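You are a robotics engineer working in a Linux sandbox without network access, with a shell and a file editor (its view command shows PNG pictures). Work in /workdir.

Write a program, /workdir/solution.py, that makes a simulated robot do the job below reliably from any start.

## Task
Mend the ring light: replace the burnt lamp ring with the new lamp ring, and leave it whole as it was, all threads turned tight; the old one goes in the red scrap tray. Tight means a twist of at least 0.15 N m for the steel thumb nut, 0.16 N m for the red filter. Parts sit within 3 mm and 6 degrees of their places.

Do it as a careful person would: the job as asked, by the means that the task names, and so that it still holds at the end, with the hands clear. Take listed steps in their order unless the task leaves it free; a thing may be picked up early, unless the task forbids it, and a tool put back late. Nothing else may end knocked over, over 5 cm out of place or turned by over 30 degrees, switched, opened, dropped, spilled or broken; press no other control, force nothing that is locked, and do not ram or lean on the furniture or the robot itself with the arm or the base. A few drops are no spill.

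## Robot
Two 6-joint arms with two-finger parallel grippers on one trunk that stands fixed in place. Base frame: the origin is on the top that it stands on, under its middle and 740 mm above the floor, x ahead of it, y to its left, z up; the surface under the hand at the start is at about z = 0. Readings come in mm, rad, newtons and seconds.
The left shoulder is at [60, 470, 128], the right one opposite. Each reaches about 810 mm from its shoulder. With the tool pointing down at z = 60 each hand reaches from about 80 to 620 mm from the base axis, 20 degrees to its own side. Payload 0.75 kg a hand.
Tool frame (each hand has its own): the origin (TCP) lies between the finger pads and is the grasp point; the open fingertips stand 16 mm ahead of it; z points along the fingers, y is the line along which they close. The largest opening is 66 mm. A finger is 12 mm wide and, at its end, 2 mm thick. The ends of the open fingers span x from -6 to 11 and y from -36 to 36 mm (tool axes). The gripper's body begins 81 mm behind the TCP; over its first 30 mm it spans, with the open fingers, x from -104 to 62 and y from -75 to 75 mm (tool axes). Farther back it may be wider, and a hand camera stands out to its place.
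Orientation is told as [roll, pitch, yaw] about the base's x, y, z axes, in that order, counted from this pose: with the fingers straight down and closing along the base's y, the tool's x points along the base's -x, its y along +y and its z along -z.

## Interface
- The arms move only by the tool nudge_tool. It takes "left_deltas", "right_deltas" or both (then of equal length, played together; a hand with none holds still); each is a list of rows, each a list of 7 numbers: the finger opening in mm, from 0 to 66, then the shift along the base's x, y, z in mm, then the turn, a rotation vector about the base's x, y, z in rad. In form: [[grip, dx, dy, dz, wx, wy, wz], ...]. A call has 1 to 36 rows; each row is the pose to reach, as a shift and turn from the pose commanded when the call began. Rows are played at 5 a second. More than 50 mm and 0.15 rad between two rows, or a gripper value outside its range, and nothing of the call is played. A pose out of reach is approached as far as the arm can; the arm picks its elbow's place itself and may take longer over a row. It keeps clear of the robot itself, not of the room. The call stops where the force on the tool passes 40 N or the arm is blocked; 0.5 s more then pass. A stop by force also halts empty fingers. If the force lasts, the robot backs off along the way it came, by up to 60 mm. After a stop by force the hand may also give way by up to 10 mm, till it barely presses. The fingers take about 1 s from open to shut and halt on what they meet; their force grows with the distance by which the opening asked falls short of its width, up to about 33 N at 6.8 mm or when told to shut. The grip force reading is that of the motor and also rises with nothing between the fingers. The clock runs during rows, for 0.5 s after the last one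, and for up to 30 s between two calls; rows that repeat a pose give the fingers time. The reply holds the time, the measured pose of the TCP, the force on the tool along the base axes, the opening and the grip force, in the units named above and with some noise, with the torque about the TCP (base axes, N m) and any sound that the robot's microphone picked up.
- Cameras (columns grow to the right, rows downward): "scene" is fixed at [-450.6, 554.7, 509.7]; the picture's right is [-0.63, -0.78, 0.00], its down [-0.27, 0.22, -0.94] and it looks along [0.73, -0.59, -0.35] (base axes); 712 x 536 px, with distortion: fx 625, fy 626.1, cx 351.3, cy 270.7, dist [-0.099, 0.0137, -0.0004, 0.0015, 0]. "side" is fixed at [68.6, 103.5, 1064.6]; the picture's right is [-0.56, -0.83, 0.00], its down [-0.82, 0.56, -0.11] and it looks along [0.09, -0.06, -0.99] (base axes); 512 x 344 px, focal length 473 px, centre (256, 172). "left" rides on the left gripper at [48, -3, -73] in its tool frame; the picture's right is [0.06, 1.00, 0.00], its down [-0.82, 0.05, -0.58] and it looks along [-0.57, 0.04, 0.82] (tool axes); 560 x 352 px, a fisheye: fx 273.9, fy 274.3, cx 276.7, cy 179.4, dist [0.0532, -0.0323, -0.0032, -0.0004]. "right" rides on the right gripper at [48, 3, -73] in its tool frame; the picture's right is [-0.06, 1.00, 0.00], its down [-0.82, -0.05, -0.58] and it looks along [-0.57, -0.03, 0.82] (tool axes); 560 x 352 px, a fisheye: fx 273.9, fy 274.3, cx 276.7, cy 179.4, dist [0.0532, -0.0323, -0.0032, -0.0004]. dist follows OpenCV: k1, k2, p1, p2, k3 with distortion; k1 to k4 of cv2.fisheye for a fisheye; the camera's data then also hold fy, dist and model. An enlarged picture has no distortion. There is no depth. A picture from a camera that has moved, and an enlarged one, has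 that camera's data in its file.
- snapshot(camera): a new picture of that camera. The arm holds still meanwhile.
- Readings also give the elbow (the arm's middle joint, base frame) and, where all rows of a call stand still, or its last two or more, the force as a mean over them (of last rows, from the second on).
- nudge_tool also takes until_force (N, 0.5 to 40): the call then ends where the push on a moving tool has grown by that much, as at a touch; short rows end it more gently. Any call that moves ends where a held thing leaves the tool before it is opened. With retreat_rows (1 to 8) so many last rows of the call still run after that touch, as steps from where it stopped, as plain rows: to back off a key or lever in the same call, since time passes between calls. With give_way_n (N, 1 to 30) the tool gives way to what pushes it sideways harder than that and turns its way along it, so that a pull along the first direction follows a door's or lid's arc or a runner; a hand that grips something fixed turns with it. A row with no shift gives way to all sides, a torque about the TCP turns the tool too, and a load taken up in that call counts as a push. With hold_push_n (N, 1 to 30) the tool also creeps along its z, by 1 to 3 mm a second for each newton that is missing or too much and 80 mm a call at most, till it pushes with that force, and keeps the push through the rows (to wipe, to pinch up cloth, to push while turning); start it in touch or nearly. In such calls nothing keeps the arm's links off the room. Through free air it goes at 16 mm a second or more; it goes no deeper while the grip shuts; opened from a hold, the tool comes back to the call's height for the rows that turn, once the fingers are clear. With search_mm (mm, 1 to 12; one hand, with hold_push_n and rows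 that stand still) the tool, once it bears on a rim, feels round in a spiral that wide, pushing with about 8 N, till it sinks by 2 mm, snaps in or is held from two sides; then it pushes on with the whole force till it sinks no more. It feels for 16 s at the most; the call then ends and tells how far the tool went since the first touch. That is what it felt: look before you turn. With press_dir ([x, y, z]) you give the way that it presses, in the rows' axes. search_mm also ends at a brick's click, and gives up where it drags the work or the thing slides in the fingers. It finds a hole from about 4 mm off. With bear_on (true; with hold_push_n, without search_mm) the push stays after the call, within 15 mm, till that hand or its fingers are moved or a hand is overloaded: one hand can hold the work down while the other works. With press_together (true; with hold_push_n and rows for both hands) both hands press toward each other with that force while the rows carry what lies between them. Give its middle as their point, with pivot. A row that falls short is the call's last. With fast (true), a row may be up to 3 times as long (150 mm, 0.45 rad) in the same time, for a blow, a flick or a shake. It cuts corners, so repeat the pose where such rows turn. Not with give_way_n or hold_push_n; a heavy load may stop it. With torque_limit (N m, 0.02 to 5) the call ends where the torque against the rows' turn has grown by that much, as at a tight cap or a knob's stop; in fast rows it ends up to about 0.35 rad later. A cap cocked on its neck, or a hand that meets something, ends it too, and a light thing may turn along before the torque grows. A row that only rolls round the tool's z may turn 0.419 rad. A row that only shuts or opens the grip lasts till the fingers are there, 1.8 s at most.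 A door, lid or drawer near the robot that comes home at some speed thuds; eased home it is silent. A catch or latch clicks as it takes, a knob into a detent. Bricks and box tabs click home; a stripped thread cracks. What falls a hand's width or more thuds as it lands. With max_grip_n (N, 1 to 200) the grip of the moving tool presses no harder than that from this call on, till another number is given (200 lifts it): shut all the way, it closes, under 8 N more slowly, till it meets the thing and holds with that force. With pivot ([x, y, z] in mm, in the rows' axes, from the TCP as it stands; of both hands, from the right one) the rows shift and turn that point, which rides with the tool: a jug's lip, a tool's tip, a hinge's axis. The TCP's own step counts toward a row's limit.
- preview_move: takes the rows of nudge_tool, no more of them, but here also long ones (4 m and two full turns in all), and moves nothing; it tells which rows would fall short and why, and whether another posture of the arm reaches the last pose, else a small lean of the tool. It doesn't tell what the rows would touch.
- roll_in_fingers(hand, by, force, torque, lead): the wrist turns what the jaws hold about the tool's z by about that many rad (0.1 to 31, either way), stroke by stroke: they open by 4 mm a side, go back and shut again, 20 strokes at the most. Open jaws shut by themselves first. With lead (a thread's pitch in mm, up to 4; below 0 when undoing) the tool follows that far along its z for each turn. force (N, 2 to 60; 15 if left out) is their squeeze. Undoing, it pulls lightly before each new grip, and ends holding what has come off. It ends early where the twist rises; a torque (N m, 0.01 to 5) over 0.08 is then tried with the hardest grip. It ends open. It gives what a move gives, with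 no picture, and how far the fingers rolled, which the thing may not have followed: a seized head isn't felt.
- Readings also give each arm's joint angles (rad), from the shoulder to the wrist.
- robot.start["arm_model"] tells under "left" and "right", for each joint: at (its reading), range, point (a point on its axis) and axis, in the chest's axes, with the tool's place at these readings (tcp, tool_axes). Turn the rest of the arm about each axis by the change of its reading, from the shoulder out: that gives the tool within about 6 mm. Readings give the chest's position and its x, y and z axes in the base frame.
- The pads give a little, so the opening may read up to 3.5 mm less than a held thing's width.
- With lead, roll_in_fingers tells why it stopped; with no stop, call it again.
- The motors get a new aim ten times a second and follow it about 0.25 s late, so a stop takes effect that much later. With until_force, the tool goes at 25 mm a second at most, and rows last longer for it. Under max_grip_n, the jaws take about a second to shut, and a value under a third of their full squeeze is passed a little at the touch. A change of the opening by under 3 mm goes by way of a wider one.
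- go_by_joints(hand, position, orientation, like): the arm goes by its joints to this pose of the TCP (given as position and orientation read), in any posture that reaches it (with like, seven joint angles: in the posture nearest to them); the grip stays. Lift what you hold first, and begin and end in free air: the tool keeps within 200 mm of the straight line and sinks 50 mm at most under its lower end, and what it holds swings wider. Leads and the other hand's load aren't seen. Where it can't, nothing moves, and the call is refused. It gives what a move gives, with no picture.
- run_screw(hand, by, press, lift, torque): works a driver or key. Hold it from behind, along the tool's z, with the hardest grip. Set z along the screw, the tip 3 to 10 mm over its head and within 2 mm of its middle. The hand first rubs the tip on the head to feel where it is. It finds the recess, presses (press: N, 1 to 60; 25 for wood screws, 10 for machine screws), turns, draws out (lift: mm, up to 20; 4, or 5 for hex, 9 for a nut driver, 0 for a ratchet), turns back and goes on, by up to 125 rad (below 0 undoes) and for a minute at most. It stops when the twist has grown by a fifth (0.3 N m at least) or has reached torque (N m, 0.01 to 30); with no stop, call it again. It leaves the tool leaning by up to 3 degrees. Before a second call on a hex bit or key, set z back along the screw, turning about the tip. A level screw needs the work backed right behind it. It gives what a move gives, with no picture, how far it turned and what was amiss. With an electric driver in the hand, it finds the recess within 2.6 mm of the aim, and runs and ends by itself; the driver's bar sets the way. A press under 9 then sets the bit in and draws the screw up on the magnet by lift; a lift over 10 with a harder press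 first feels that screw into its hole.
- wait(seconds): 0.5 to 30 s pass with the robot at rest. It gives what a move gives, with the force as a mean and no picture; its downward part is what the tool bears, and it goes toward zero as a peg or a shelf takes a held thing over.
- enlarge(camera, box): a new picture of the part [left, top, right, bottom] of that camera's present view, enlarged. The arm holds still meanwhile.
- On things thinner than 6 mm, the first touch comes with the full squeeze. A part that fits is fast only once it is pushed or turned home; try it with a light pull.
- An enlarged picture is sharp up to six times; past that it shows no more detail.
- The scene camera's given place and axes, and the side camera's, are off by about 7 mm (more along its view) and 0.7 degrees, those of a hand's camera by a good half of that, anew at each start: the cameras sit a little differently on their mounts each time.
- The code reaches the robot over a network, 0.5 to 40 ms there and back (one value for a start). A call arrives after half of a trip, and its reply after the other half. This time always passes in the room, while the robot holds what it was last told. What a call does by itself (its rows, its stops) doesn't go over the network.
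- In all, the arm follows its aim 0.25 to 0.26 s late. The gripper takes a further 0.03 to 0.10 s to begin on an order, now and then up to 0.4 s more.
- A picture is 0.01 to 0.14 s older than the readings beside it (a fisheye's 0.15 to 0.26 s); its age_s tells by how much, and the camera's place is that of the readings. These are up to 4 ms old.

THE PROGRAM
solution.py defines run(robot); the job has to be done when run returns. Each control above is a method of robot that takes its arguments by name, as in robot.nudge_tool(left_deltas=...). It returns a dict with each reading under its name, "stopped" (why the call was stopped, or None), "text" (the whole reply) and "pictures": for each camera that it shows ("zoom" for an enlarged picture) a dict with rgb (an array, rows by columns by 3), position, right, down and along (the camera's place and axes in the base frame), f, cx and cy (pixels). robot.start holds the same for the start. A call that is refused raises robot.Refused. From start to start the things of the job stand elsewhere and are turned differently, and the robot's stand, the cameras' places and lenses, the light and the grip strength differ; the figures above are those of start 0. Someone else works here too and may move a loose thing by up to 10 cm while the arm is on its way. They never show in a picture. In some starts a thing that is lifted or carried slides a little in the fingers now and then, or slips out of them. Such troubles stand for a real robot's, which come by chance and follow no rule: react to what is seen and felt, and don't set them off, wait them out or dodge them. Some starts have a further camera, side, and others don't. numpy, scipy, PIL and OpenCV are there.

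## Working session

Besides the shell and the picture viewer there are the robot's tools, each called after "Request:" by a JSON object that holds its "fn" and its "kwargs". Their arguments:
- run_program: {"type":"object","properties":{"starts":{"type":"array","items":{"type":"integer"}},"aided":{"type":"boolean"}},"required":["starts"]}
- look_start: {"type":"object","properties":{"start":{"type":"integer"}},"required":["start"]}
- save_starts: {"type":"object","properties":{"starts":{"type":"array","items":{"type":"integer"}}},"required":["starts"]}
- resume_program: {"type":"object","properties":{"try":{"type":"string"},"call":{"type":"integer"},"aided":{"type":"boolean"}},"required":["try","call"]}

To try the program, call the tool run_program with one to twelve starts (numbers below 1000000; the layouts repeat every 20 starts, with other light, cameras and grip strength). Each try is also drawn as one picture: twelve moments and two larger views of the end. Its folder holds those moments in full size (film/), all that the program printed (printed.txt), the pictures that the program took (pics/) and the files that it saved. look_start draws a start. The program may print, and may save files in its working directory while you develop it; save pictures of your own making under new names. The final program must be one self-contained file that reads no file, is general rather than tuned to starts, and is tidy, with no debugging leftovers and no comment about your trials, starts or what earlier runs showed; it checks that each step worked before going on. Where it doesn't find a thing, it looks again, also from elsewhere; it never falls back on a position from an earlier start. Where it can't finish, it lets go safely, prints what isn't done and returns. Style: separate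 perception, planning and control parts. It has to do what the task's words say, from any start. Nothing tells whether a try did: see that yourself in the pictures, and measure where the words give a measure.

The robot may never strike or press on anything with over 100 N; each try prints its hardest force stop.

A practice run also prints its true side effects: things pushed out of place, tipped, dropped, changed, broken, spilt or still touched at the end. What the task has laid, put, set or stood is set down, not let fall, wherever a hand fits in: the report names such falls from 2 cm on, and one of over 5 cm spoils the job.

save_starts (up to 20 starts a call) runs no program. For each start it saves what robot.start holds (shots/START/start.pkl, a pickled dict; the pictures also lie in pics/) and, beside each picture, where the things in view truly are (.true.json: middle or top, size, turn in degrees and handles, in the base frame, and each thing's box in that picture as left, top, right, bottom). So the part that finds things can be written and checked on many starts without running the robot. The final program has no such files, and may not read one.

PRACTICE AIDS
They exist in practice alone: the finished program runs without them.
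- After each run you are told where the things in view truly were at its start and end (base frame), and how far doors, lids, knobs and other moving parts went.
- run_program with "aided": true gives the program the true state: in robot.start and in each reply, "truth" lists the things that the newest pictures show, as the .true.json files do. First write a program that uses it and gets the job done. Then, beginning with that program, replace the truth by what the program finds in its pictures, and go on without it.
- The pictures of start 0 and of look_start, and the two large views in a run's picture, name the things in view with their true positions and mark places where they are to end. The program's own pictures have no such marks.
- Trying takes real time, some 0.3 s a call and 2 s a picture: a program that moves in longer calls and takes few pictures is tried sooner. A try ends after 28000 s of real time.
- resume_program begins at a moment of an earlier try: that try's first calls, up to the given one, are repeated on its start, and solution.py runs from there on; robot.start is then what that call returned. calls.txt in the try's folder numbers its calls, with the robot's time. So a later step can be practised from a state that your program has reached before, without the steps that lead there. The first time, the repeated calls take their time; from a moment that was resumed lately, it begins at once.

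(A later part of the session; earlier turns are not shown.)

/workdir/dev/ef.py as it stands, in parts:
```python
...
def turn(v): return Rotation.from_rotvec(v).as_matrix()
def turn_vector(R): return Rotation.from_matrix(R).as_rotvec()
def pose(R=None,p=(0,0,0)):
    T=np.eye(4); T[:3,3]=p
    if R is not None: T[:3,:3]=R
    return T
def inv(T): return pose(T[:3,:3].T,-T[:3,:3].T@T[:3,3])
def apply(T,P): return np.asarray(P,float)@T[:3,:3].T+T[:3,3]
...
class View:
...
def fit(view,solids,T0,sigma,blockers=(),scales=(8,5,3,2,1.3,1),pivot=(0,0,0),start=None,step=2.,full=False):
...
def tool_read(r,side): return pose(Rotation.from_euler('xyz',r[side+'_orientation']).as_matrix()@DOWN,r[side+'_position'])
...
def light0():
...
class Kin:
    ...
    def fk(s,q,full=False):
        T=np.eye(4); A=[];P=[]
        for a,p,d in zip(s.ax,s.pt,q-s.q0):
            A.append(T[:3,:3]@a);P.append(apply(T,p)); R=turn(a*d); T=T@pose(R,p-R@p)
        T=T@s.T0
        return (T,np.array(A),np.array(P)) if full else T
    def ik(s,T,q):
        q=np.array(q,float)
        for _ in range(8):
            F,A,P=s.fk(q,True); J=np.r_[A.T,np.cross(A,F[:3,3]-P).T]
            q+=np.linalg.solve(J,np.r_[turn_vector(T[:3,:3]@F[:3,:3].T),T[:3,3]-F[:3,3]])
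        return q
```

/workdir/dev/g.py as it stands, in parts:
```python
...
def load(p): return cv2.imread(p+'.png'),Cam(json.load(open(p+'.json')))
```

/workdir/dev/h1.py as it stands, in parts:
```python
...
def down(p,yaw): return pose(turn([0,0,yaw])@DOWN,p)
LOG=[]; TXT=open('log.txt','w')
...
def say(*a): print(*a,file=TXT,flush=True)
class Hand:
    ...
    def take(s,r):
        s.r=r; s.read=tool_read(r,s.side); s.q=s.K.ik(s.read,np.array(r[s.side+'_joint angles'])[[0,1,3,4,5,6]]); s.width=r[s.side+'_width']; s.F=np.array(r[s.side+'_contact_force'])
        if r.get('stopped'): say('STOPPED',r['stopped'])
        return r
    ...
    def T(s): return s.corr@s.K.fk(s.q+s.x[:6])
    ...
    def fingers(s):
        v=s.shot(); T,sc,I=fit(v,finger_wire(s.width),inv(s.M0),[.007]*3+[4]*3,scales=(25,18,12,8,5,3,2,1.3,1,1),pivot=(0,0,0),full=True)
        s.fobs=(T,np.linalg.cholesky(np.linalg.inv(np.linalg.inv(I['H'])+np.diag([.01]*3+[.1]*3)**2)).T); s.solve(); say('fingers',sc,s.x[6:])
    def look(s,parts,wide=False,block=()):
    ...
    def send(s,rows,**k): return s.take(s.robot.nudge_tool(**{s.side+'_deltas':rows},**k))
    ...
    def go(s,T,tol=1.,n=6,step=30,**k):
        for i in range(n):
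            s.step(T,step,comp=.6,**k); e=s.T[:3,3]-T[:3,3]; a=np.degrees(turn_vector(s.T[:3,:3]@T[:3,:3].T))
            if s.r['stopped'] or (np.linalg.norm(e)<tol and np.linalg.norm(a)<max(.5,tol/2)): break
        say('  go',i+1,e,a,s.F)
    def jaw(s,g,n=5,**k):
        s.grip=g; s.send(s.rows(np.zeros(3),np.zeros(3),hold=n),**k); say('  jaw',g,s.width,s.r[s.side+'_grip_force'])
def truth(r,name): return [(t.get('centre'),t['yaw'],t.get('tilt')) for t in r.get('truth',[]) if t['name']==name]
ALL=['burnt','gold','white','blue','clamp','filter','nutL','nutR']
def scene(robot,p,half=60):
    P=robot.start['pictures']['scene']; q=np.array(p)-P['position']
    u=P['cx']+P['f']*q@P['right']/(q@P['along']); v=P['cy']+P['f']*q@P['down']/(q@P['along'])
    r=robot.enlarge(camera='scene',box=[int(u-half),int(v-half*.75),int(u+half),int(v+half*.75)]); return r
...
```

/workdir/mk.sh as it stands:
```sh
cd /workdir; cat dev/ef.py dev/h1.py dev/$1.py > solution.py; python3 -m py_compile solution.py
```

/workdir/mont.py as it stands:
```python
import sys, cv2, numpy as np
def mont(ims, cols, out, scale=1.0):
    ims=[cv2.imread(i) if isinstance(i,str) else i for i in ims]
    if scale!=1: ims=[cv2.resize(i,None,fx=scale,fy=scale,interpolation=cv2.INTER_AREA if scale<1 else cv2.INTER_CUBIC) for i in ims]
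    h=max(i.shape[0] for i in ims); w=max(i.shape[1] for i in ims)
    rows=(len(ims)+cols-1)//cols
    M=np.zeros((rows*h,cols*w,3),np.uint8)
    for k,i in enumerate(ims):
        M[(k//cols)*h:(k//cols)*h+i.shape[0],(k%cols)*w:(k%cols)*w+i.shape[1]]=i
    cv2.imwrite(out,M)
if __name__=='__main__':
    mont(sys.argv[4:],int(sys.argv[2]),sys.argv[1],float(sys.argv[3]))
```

```bash
cd /workdir; D=$(ls -d runs/*|tail -1); cat $D/log.txt
```

```text
  go 1 [ 0.8 -0.1  4.5] [ 0.52 -0.23 -0.11] [3.8 1.  2.6]
  go 1 [-0.6 -0.   0.8] [0.11 0.   0.11] [ 1.7 -2.3  2.3]
fingers 0.9251457884793989 [ 0.    0.   -0.   -1.   -1.91 -0.18]
  go 1 [-1.2  1.7 -4.1] [ 0.17 -0.4  -0.29] [-1.3  5.5 -1.3]
look 0.71 innov [ 3.02 -1.16 -2.38 11.49 -0.99  1.85] tcp [-50.93   5.51 194.87] tilt [-0.77 -2.67]
  go 1 [ 1.13 -1.72  0.36] [0.52 1.12 0.29] [0.3 0.5 1.2]
look 0.77 innov [-0.19  0.12 -1.46 -2.37  9.01  0.53] tcp [  2.87  28.52 180.37] tilt [-1.24  0.89]
  go 2 [-0.5  -0.72  0.11] [ 0.04 -0.01 -0.14] [-2.9  4.2 -1.7]
look 0.74 innov [-0.08 -0.18  0.87 -2.43  2.22  0.94] tcp [  1.37   1.06 174.49] tilt [-0.15 -0.06]
  jaw 45 45.2 0.1
  go 6 [-0.08  0.25 -0.43] [0.   0.07 0.13] [ 0.3 -2.  -3.2]
look 0.72 innov [ 0.03 -0.3   0.68 -0.67  1.65  1.87] tcp [ -0.81   0.31 153.27] tilt [-0.22 -0.06]
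  go 5 [ 0.11 -0.07  0.65] [-0.01  0.16 -0.11] [-0.7  0.4 -1. ]
look 0.73 innov [ 0.14 -0.09  0.35 -1.11  1.9   0.22] tcp [  0.65  -0.61 140.84] tilt [-0.   -0.11]
STOPPED the force on the tool changed by as much as was asked; the commanded pose is now the measured one
t: 47.4 | left_position: [268.3, 83.8, 151.2] | left_orientation: [0.042, -0.003, -0.432] | left_contact_force: [-0.7, 1.2, -0.2] | left_moment: [-0.08, -0.16, -0.03] | left_width: 65.8 | left_grip_force: 0.0 | stopped: the force on the tool changed by as much as was asked; the commanded pose is now the measured one | fingers rolled: -0.297 | strokes: 1
look 0.75 innov [ 0.17 -0.1   0.25 -0.81  1.51  0.03] tcp [  1.56  -1.65 150.04] tilt [-0.01 -0.74]
[([260.0, 80.0, 124.0], -90.0, 0)]
STOPPED the jaws are shut, and hold nothing
t: 51.9 | left_position: [268.8, 84.3, 151.2] | left_orientation: [0.044, -0.004, -0.433] | left_contact_force: [-0.4, -0.1, -0.3] | left_mean force: [0.06, -0.32, -0.03] | left_moment: [-0.02, -0.01, 0.0] | left_width: 0.1 | left_grip_force: 25.7 | fingers rolled: 0.0 | strokes: 0 | stopped: the jaws are shut, and hold nothing
look 0.76 innov [ 0.21 -0.07  0.18 -0.58  1.21 -0.29] tcp [  1.96  -1.03 150.34] tilt [ 0.13 -0.72]
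[([260.0, 80.0, 124.0], -90.0, 0)]
```

```bash
cd /workdir; D=$(ls -d runs/*|tail -1); cat $D/calls.txt | tail -9; python3 mont.py v/a.png 3 0.8 $(ls $D/pics/*zoom.png | tail -6)
```

```text
23 28.9 s nudge_tool
24 28.9 s enlarge
25 29.3 s enlarge
26 47.4 s roll_in_fingers
27 47.4 s enlarge
28 47.8 s enlarge
29 51.9 s roll_in_fingers
30 52.0 s enlarge
31 52.4 s enlarge
```

View /workdir/v/a.png

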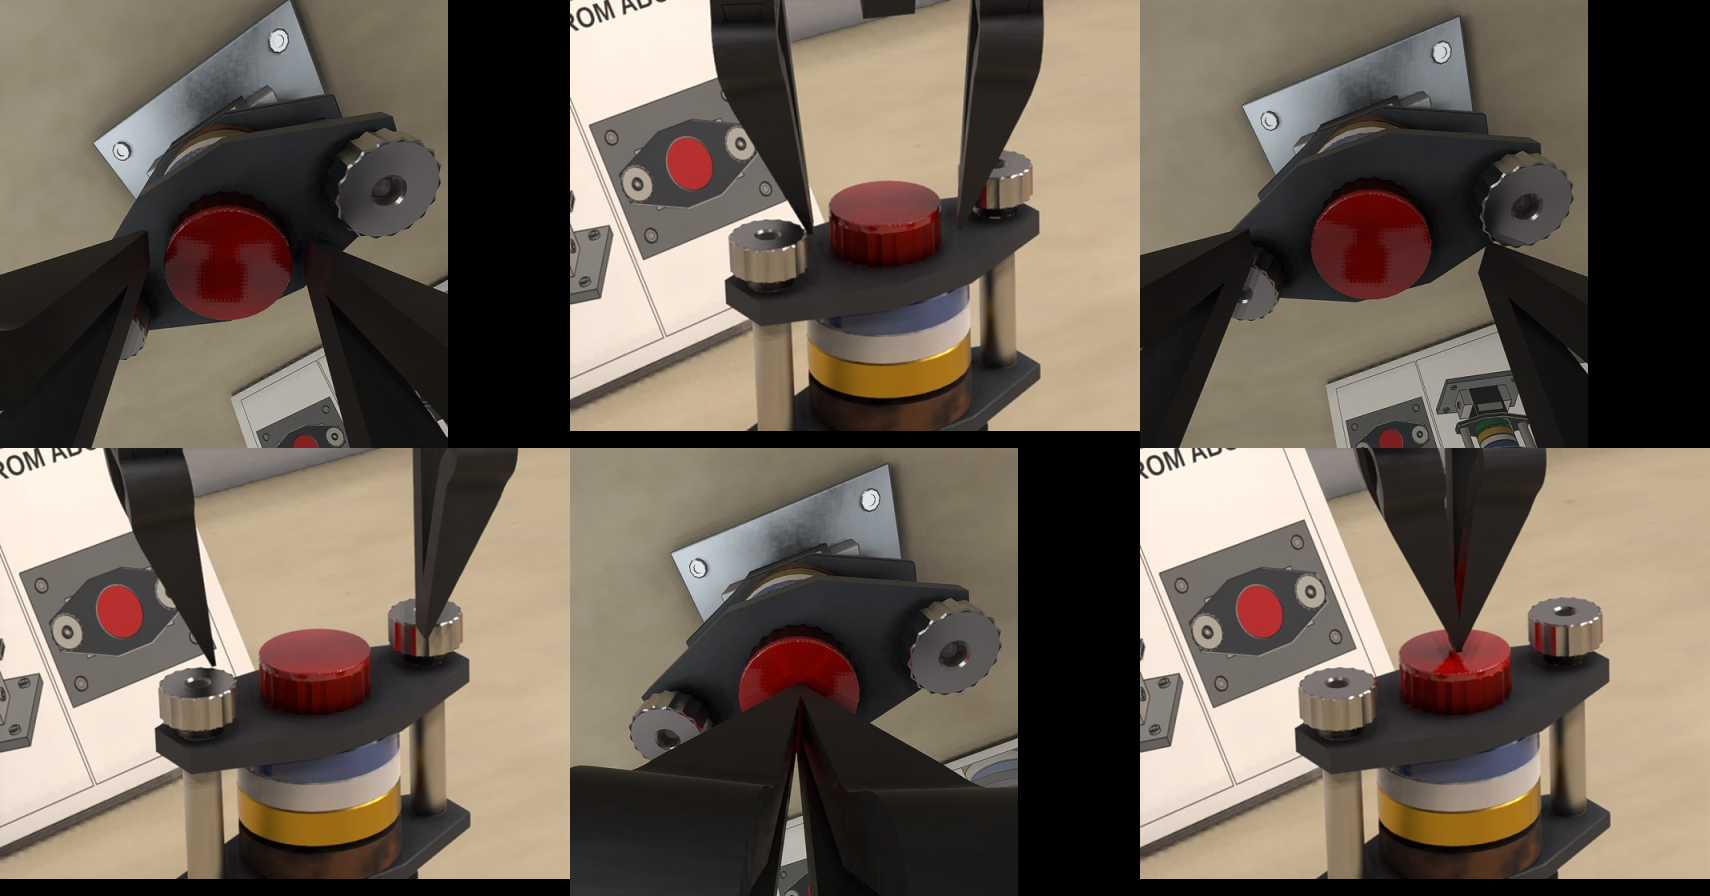

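View /workdir/runs/006_start0/film.png

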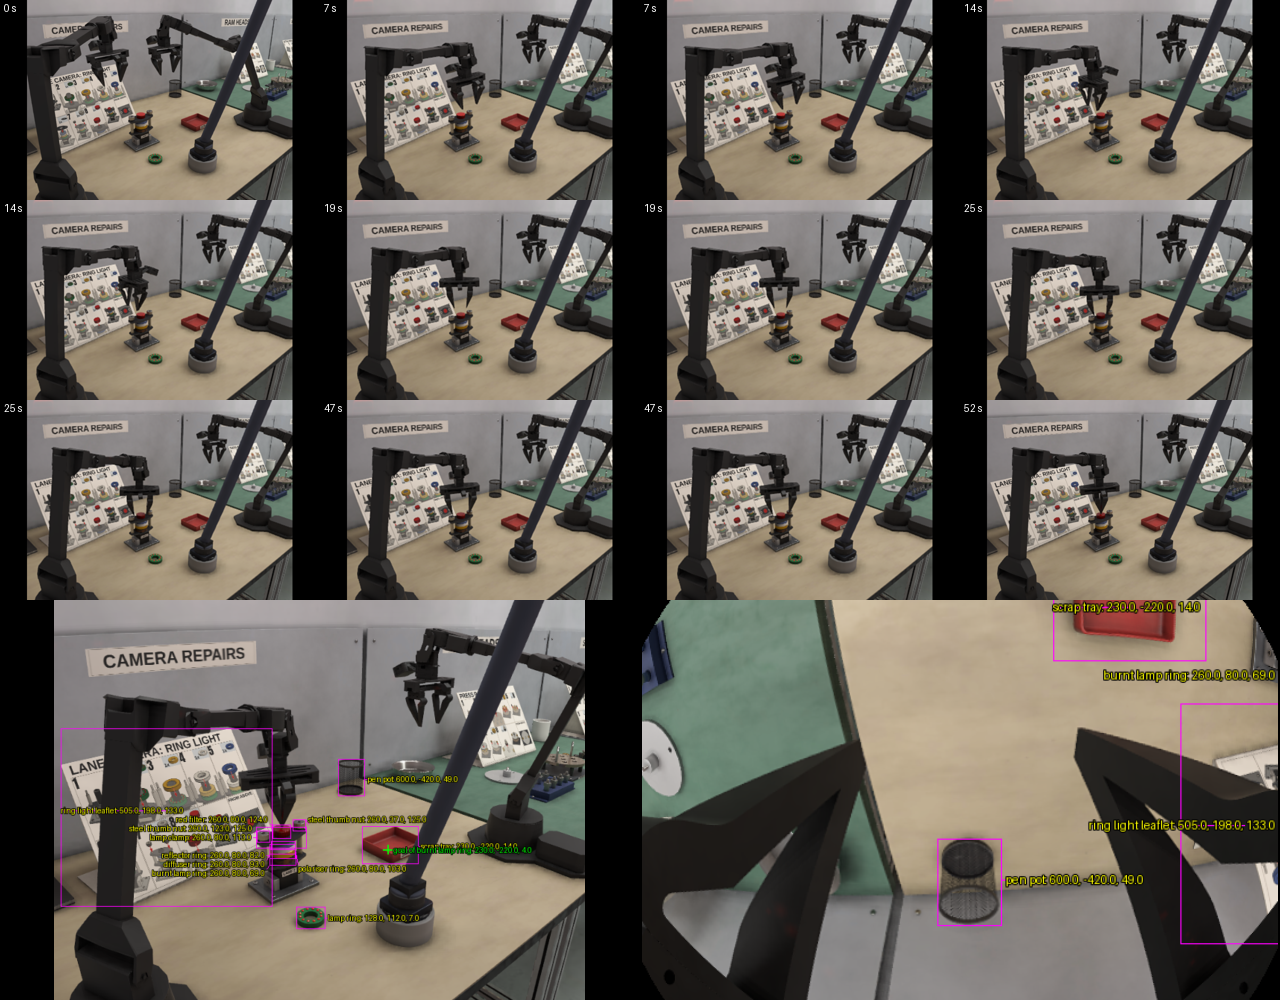

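```bash
cd /workdir; cat > dev/e1.py <<'E'
def spin(L,a,dz,per=.3,**k):
    n=math.ceil(abs(a)/per); ax=-L.read[:3,2]
    rows=[[float(x) for x in[L.grip,0,0,dz*(i+1)/n,*(ax*a*(i+1)/n)]] for i in range(n)]
    return L.send(rows,**k)
def st(L,name): say('    ',(L.T[:3,3]-L.W[:3,3]),'yaw %.0f'%np.degrees(math.atan2(-L.T[1,0],-L.T[0,0])),'w',L.width,L.r['left_grip_force'],'F',L.F,'M',L.r['left_moment'],truth(L.r,name),[l for l in L.r['text'].split('\n') if 'sound' in l or 'heard' in l])
def run(robot):
    c=np.array(truth(robot.start,'red filter')[0][0]); c[2]=0; W=pose(None,c)
    L=Hand(robot,'left',W); R=Hand(robot,'right',W); parts=list(ALL)
    R.go(down([300,-400,280],0),tol=20)
    L.go(down([200,250,200],0),tol=20); L.fingers()
    L.go(down(c+[-40,0,200],0),tol=5); L.look(parts,wide=True)
    L.go(down(c+[0,40,180],-1.57),tol=3); L.look(parts)
    y0=math.radians(-140)
    L.go(down(c+[0,0,175],y0),tol=1); L.look(parts)
    L.jaw(43)
    L.go(down(c+[0,0,155],y0),tol=.7); L.look(parts)
    L.go(down(c+[0,0,139],y0),tol=.7,step=5); L.look(parts)
    scene(robot,c+[0,0,130]); N='red filter'
    try:
      L.jaw(0); st(L,N)
      for k in range(6): spin(L,.05,0); st(L,N)
      spin(L,1.45,.3); st(L,N)
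      for k in range(12):
        L.jaw(42,n=0); spin(L,-1.75,0); L.jaw(0,n=0); st(L,N); spin(L,1.75,.4);  st(L,N)
        L.send(L.rows(np.array([0,0,8.]),np.zeros(3),step=3)); L.take(robot.wait(seconds=.5)); st(L,N); r=scene(robot,c+[0,0,130]); say(truth(r,N))
        if truth(r,N)[0][0][2]>134: break
        L.send(L.rows(np.array([0,0,-8.]),np.zeros(3),step=4))
    finally:
      pickle.dump(LOG,open('log.pkl','wb'))
E
sh mk.sh e1
```

```text
(no output)
```

Request:
{"fn": "run_program", "kwargs": {"starts": [0], "aided": true}}

```text
start 0: the program ran to its end; ended at 139 s after 126 calls; force stops 0; side effects: none; picture: runs/007_start0/film.png
truly, at the start (base frame, mm): lamp ring middle [128.0, 112.0, 7.0], turned 10.0 degrees; reflector ring middle [260.0, 80.0, 82.0], turned -90.0 degrees; diffuser ring middle [260.0, 80.0, 93.0], turned -90.0 degrees; polariser ring middle [260.0, 80.0, 103.0], turned -90.0 degrees; lamp clamp middle [260.0, 80.0, 113.0], turned -90.0 degrees; steel thumb nut middle [260.0, 123.0, 125.0], turned -90.0 degrees; steel thumb nut middle [260.0, 37.0, 125.0], turned -90.0 degrees; red filter middle [260.0, 80.0, 124.0], turned -90.0 degrees; burnt lamp ring middle [260.0, 80.0, 69.0], turned -90.0 degrees; red scrap tray top [230.0, -220.0, 4.0], turned -90.0 degrees; ring light leaflet middle [505.0, 198.0, 133.0], turned -80.0 degrees; scrap tray middle [230.0, -220.0, 14.0], turned -90.0 degrees
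truly, at the end (base frame, mm): lamp ring middle [128.0, 112.0, 7.0], turned 10.0 degrees; reflector ring middle [260.0, 80.0, 82.0], turned -90.0 degrees; diffuser ring middle [260.0, 80.0, 93.0], turned -90.0 degrees; polariser ring middle [260.0, 80.0, 103.0], turned -90.0 degrees; lamp clamp middle [260.0, 80.0, 113.0], turned -90.0 degrees; steel thumb nut middle [260.0, 123.0, 125.0], turned -90.0 degrees; steel thumb nut middle [260.0, 37.0, 125.0], turned -90.0 degrees; red filter middle [260.0, 80.0, 126.0], turned 122.0 degrees; burnt lamp ring middle [260.0, 80.0, 69.0], turned -90.0 degrees; red scrap tray top [230.0, -220.0, 4.0], turned -90.0 degrees; ring light leaflet middle [505.0, 198.0, 133.0], turned -80.0 degrees; scrap tray middle [230.0, -220.0, 14.0], turned -90.0 degrees; pen pot middle [600.0, -420.0, 49.0], turned -90.0 degrees
```

```bash
cd /workdir; D=$(ls -d runs/*|tail -1); cat $D/log.txt | grep -v jaw | tail -n +10
```

```text
  go 6 [-0.35 -0.2   0.42] [0.17 0.06 0.04] [-0.4 -0.7 -3.2]
look 0.72 innov [-0.03  0.29  0.67 -0.43  1.32  3.3 ] tcp [ -1.58  -0.31 153.16] tilt [0.11 0.19]
  go 2 [0.38 0.07 0.13] [-0.17  0.22 -0.12] [-2.2  4.7 -0.8]
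look 0.71 innov [-0.18  0.35  0.44 -0.05  0.69  0.32] tcp [ -0.01   0.27 141.28] tilt [-0.08 -0.05]
     [ -1.21   1.19 141.43] yaw -140 w 33.7 33.2 F [-2.8  6.2  3.6] M [0.08, 0.02, 0.05] [([260.0, 80.0, 124.0], -90.0, 0)] []
     [ -1.11   1.19 141.42] yaw -139 w 33.3 32.7 F [-5.3 10.3  1. ] M [-0.08, 0.0, -0.16] [([260.0, 80.0, 124.0], -90.0, 0)] []
     [ -1.21   1.19 141.43] yaw -136 w 33.6 33.2 F [-4.9  8.9  1.5] M [-0.16, -0.07, -0.19] [([260.0, 80.0, 124.0], -89.0, 0)] []
     [ -1.21   1.19 141.42] yaw -133 w 33.6 32.7 F [-4.6  9.7  0.8] M [-0.18, -0.09, -0.18] [([260.0, 80.0, 124.0], -86.0, 0)] []
     [ -1.32   1.29 141.4 ] yaw -130 w 33.6 32.8 F [-4.1  8.9  2. ] M [-0.15, 0.02, -0.1] [([260.0, 80.0, 124.0], -83.0, 0)] []
     [ -1.32   1.3  141.29] yaw -126 w 33.6 33.2 F [-2.   3.2  7.4] M [0.11, 0.21, -0.07] [([260.0, 80.0, 124.0], -79.0, 0)] []
     [ -1.42   1.3  141.39] yaw -124 w 33.6 32.5 F [-5.1 10.9  3.1] M [-0.15, -0.13, -0.07] [([260.0, 80.0, 124.0], -77.0, 0)] []
     [ -2.19   0.42 141.47] yaw -41 w 33.6 33.3 F [-5.4  9.6  0.3] M [-0.16, 0.32, -0.02] [([260.0, 80.0, 124.0], 5.0, 0)] []
     [ -1.02   0.04 140.67] yaw -140 w 34.4 33.3 F [-2.8  3.6  4. ] M [0.19, 0.12, 0.03] [([260.0, 80.0, 124.0], 6.0, 0)] []
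     [ -1.23  -0.77 140.28] yaw -40 w 34.2 32.7 F [-2.8  7.6  0.1] M [-0.41, 0.23, -0.05] [([260.0, 80.0, 124.0], 103.0, 0)] []
     [ -1.    -0.93 140.44] yaw -40 w 34.2 33.8 F [-3.9  8.2 -9.2] M [-0.25, 0.01, 0.01] [([260.0, 80.0, 124.0], 103.0, 0)] []
[([260.0, 80.0, 124.0], 103.0, 0)]
     [  0.18  -0.5  141.52] yaw -140 w 34.2 33.2 F [-3.9  6.9  1.8] M [-0.01, -0.03, -0.07] [([260.0, 80.0, 124.0], 104.0, 0)] []
     [ -1.92  -0.85 141.64] yaw -41 w 33.7 33.5 F [-5.   6.3 -0.4] M [-0.32, 0.28, -0.01] [([260.0, 80.0, 125.0], -155.0, 0)] []
     [ -1.79  -0.98 141.81] yaw -40 w 33.7 33.0 F [ -3.    7.  -10.4] M [-0.36, 0.08, -0.02] [([260.0, 80.0, 125.0], -155.0, 0)] []
[([260.0, 80.0, 125.0], -155.0, 0)]
     [  0.17  -1.11 141.85] yaw -140 w 33.6 33.2 F [-4.3  5.1  1.6] M [-0.19, -0.19, -0.01] [([260.0, 80.0, 125.0], -152.0, 0)] []
     [ -1.21  -1.58 142.2 ] yaw -41 w 33.5 32.9 F [-5.   8.1  0.5] M [-0.48, 0.34, -0.04] [([260.0, 80.0, 125.0], -54.0, 0)] []
     [ -1.17  -1.8  142.25] yaw -40 w 33.8 32.8 F [-4.1  6.5 -8.9] M [-0.41, 0.11, -0.04] [([260.0, 80.0, 125.0], -54.0, 0)] []
[([260.0, 80.0, 125.0], -54.0, 0)]
     [  1.41  -1.48 142.18] yaw -140 w 34.6 32.4 F [-2.5  4.3  2.3] M [-0.15, -0.1, -0.01] [([260.0, 80.0, 125.0], -54.0, 0)] []
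     [ -1.17  -2.01 142.05] yaw -41 w 33.6 33.1 F [-4.7  8.9  0.2] M [-0.41, 0.23, -0.05] [([260.0, 80.0, 125.0], 36.0, 0)] []
     [ -1.02  -2.25 142.2 ] yaw -40 w 33.6 32.9 F [ -5.9   9.4 -10.4] M [-0.32, 0.14, -0.03] [([260.0, 80.0, 125.0], 36.0, 0)] []
[([260.0, 80.0, 125.0], 36.0, 0)]
     [  1.84  -1.78 142.66] yaw -140 w 34.6 33.1 F [-1.9  3.9  2.9] M [-0.21, -0.08, -0.02] [([260.0, 80.0, 125.0], 36.0, 0)] []
     [ -1.12  -2.4  143.01] yaw -40 w 33.9 32.8 F [-4.8  8.6  0.4] M [-0.41, 0.31, -0.07] [([260.0, 80.0, 126.0], 125.0, 0)] []
     [ -0.96  -2.53 143.18] yaw -40 w 33.9 33.3 F [-4.9  7.9 -9.6] M [-0.36, 0.12, -0.01] [([260.0, 80.0, 126.0], 125.0, 0)] []
[([260.0, 80.0, 126.0], 125.0, 0)]
     [  1.88  -2.98 143.11] yaw -140 w 35.2 33.1 F [-2.1  5.9  0.7] M [-0.35, -0.25, 0.01] [([260.0, 80.0, 126.0], 125.0, 0)] []
     [ -1.02  -2.89 143.71] yaw -40 w 33.9 33.2 F [-4.6  5.8  0.5] M [-0.36, 0.41, -0.06] [([260.0, 80.0, 126.0], -145.0, 0)] []
     [ -0.86  -3.11 143.86] yaw -40 w 34.0 33.3 F [ -5.4   8.  -10.5] M [-0.38, 0.17, -0.03] [([260.0, 80.0, 126.0], -145.0, 0)] []
[([260.0, 80.0, 126.0], -145.0, 0)]
     [  2.52  -3.08 142.87] yaw -140 w 35.3 32.8 F [-2.8  6.7  1.1] M [-0.31, -0.26, 0.0] [([260.0, 80.0, 126.0], -145.0, 0)] []
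     [ -1.66  -3.58 147.24] yaw -40 w 33.7 33.2 F [-4.1  5.2  3.8] M [-0.16, 0.28, -0.01] [([260.0, 80.0, 128.0], -53.0, 8)] []
     [ -1.09  -4.43 148.62] yaw -39 w 33.4 33.0 F [-3.6  4.7 -2.1] M [-0.21, 0.0, -0.04] [([260.0, 79.0, 129.0], -53.0, 9)] []
[([260.0, 79.0, 129.0], -53.0, 9)]
     [  3.49  -3.27 143.99] yaw -141 w 34.8 32.5 F [ 1.9 -5.3  6.1] M [0.07, 0.08, 0.01] [([260.0, 80.0, 126.0], -56.0, 3)] []
     [ -2.22  -4.51 147.86] yaw -39 w 33.5 33.4 F [-4.8  7.   4.6] M [-0.17, 0.07, -0.04] [([260.0, 80.0, 128.0], 36.0, 11)] []
     [ -1.84  -5.28 150.85] yaw -39 w 33.5 32.4 F [-5.2  6.1 -1.6] M [-0.2, 0.01, -0.01] [([260.0, 79.0, 131.0], 36.0, 12)] []
[([260.0, 79.0, 131.0], 36.0, 12)]
     [  4.1   -3.59 143.03] yaw -141 w 35.5 32.5 F [ 3.  -5.6  1.6] M [0.08, 0.1, -0.04] [([260.0, 80.0, 126.0], 21.0, 0)] []
STOPPED stopped in row 4 (left hand): the held thing left the tool; the commanded pose is now the measured one
     [ 16.76   8.32 147.35] yaw -103 w 0.0 16.4 F [-2.6  3.4 -1.3] M [-0.13, -0.13, -0.05] [([260.0, 80.0, 126.0], -40.0, 0)] []
     [ 16.55   8.87 153.82] yaw -103 w 0.0 16.1 F [-2.7  5.1 -2.8] M [-0.12, -0.12, 0.02] [([260.0, 80.0, 126.0], -40.0, 0)] []
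[([260.0, 80.0, 126.0], -40.0, 0)]
     [ 16.96   9.72 149.29] yaw 162 w 0.1 24.6 F [-2.9  6.  -2.3] M [-0.16, -0.15, 0.01] [([260.0, 80.0, 126.0], 7.0, 0)] []
     [ 16.99   9.68 150.06] yaw -104 w 0.1 24.1 F [-3.6  6.3 -1.7] M [-0.12, -0.15, -0.02] [([260.0, 80.0, 126.0], 7.0, 0)] []
     [ 16.79   9.3  157.67] yaw -104 w 0.1 24.5 F [-4.8  7.2 -2.8] M [-0.12, -0.09, -0.01] [([260.0, 80.0, 126.0], 7.0, 0)] []
[([260.0, 80.0, 126.0], 7.0, 0)]
     [ 17.54   8.2  149.72] yaw 162 w 0.0 16.9 F [-1.2  2.3 -0.2] M [-0.11, -0.12, 0.02] [([260.0, 80.0, 126.0], 56.0, 0)] []
     [ 17.     9.26 149.84] yaw -104 w 0.0 16.2 F [-4.3  7.2 -2.3] M [-0.12, -0.05, -0.04] [([260.0, 80.0, 126.0], 56.0, 0)] []
     [ 17.14   8.78 157.04] yaw -104 w 0.0 16.1 F [-3.5  6.  -2.1] M [-0.16, -0.03, -0.02] [([260.0, 80.0, 126.0], 56.0, 0)] []
[([260.0, 80.0, 126.0], 56.0, 0)]
     [ 17.4    8.9  149.16] yaw 163 w 0.0 16.3 F [-1.1  2.7 -0.6] M [-0.09, -0.12, -0.02] [([260.0, 80.0, 126.0], 122.0, 0)] []
     [ 17.74   9.14 150.16] yaw -105 w 0.0 16.1 F [-4.5  7.3 -3.1] M [-0.14, -0.09, -0.01] [([260.0, 80.0, 126.0], 122.0, 0)] []
     [ 17.88   8.55 157.78] yaw -105 w 0.0 16.0 F [-1.9  4.6 -1.7] M [-0.14, -0.1, -0.03] [([260.0, 80.0, 126.0], 122.0, 0)] []
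[([260.0, 80.0, 126.0], 122.0, 0)]
```

```bash
cd /workdir/dev; cat > t7.py <<'E'
from ef import *
from scipy.optimize import least_squares
np.set_printoptions(precision=2,suppress=True,linewidth=170)
st=pickle.load(open('../shots/0/start.pkl','rb'))
K=Kin(st,'left'); W=pose(None,[260,80,0]); S=light0()
M=inv(tool_read(st,'left'))@View(st['pictures']['left']).T
off=np.radians([0.12,-1.2,1.83,2.23,-2.88,2.24]); M2=M@pose(None,[-1.25,-1.85,.7])
seqs=[]
for run in ('004','005'):
    log=pickle.load(open(f'../runs/{run}_start0/log.pkl','rb')); seq=[]
    for e in log:
        q=K.ik(tool_read(e['r'],'left'),np.array(e['r']['left_joint angles'])[[0,1,3,4,5,6]]); o=None
        if 'pic' in e and e['tag'] in('L','s','tri'):
            v=View(e['pic']); q=K.ik(v.T@inv(M),q)
            T,sc,I=fit(v,S,inv(K.fk(q+off)@M2)@W,[.03,.03,.03,5,5,5],[p@M for p in fingers(66)],pivot=(0,0,100),full=True)
            o=(T,np.linalg.cholesky(np.linalg.inv(np.linalg.inv(I['H'])+np.diag([.002]*3+[.4]*3)**2)).T)
        seq.append((q,o))
    seqs.append(seq)
def gap(A,B,piv=(0,0,0)):
    E=inv(A)@B; return np.r_[turn_vector(E[:3,:3]),apply(E,piv)-piv]
def res(x,raw=False):
    r=[]
    for seq in seqs:
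        sl=np.zeros(6); ql=seq[0][0]; b=abs(x[15:21])
        for q,o in seq:
            sl=np.clip(sl-(q-ql),-b,b); ql=q
            if o:
                F,A,P=K.fk(q,True); lev=lambda i:np.linalg.norm((P[3 if i<3 else 4]-P[i])[:2])
                sag=np.array([0,x[21]*(np.linalg.norm((P[4]-P[1])[:2])-430)/430,x[22]*(np.linalg.norm((P[4]-P[2])[:2])-300)/300,x[23]*np.cos(q[5]),x[24]*np.sin(q[5]),0])+np.array([0,0,0,x[25]*np.sin(q[5]),x[26]*np.cos(q[5]),0])
                g=gap(o[0],inv(pose(None,x[12:15])@K.fk(q+x[:6]+sl*np.sign(x[15:21])+sag)@M@pose(turn(x[6:9]),x[9:12]))@W,np.array([0,0,120.]))
                r.append(g*[57,57,57,1,1,1] if raw else o[1]@g)
    return np.array(r)
for sb,ss in ((1e-6,1e-6),(.01,1e-6),(.01,.02)):
    sg=np.r_[[.05]*6,[.01]*3,[4]*3,[5]*3,[sb]*6,[ss]*6]
    s=least_squares(lambda x:np.r_[res(x).ravel(),x/sg],np.r_[off,np.zeros(9),[.002]*6,np.zeros(6)],x_scale=np.r_[[.01]*9,[1]*6,[.003]*12])
    x=s.x; print(s.cost,np.degrees(x[:9]),x[9:15],'play',np.degrees(x[15:21]),'sag',np.degrees(x[21:])); print(res(x,True).std(0))
E
time python3 t7.py
```

```text
345.51743983627335 [-0.4  -0.27  0.82  2.21 -2.83  1.76  0.28 -0.05 -0.1 ] [-1.3   3.53 -6.33 -6.03  2.13 -7.  ] play [ 0.  0.  0.  0.  0. -0.] sag [ 0.  0.  0.  0. -0.  0.]
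[0.13 0.19 0.1  0.92 0.49 0.43]
199.62114035360932 [-0.41 -0.01  0.51  2.23 -2.74  1.75  0.24 -0.1  -0.13] [-1.23  0.61 -2.14 -6.63  3.24 -1.59] play [0.08 0.05 0.05 0.14 0.06 0.07] sag [ 0.  0.  0.  0. -0.  0.]
[0.14 0.17 0.11 0.52 0.36 0.38]
181.63218514173434 [-0.54 -0.16  0.78  2.18 -2.9   1.55 -0.14  0.4   0.21] [ 0.16  0.35 -0.3  -7.17  2.13  0.  ] play [0.07 0.05 0.05 0.17 0.04 0.07] sag [ 0.36  1.02  0.76 -0.6   0.33  0.38]
[0.14 0.15 0.1  0.5  0.33 0.36]
real	0m32.910s
user	0m30.987s
sys	0m2.387s
```

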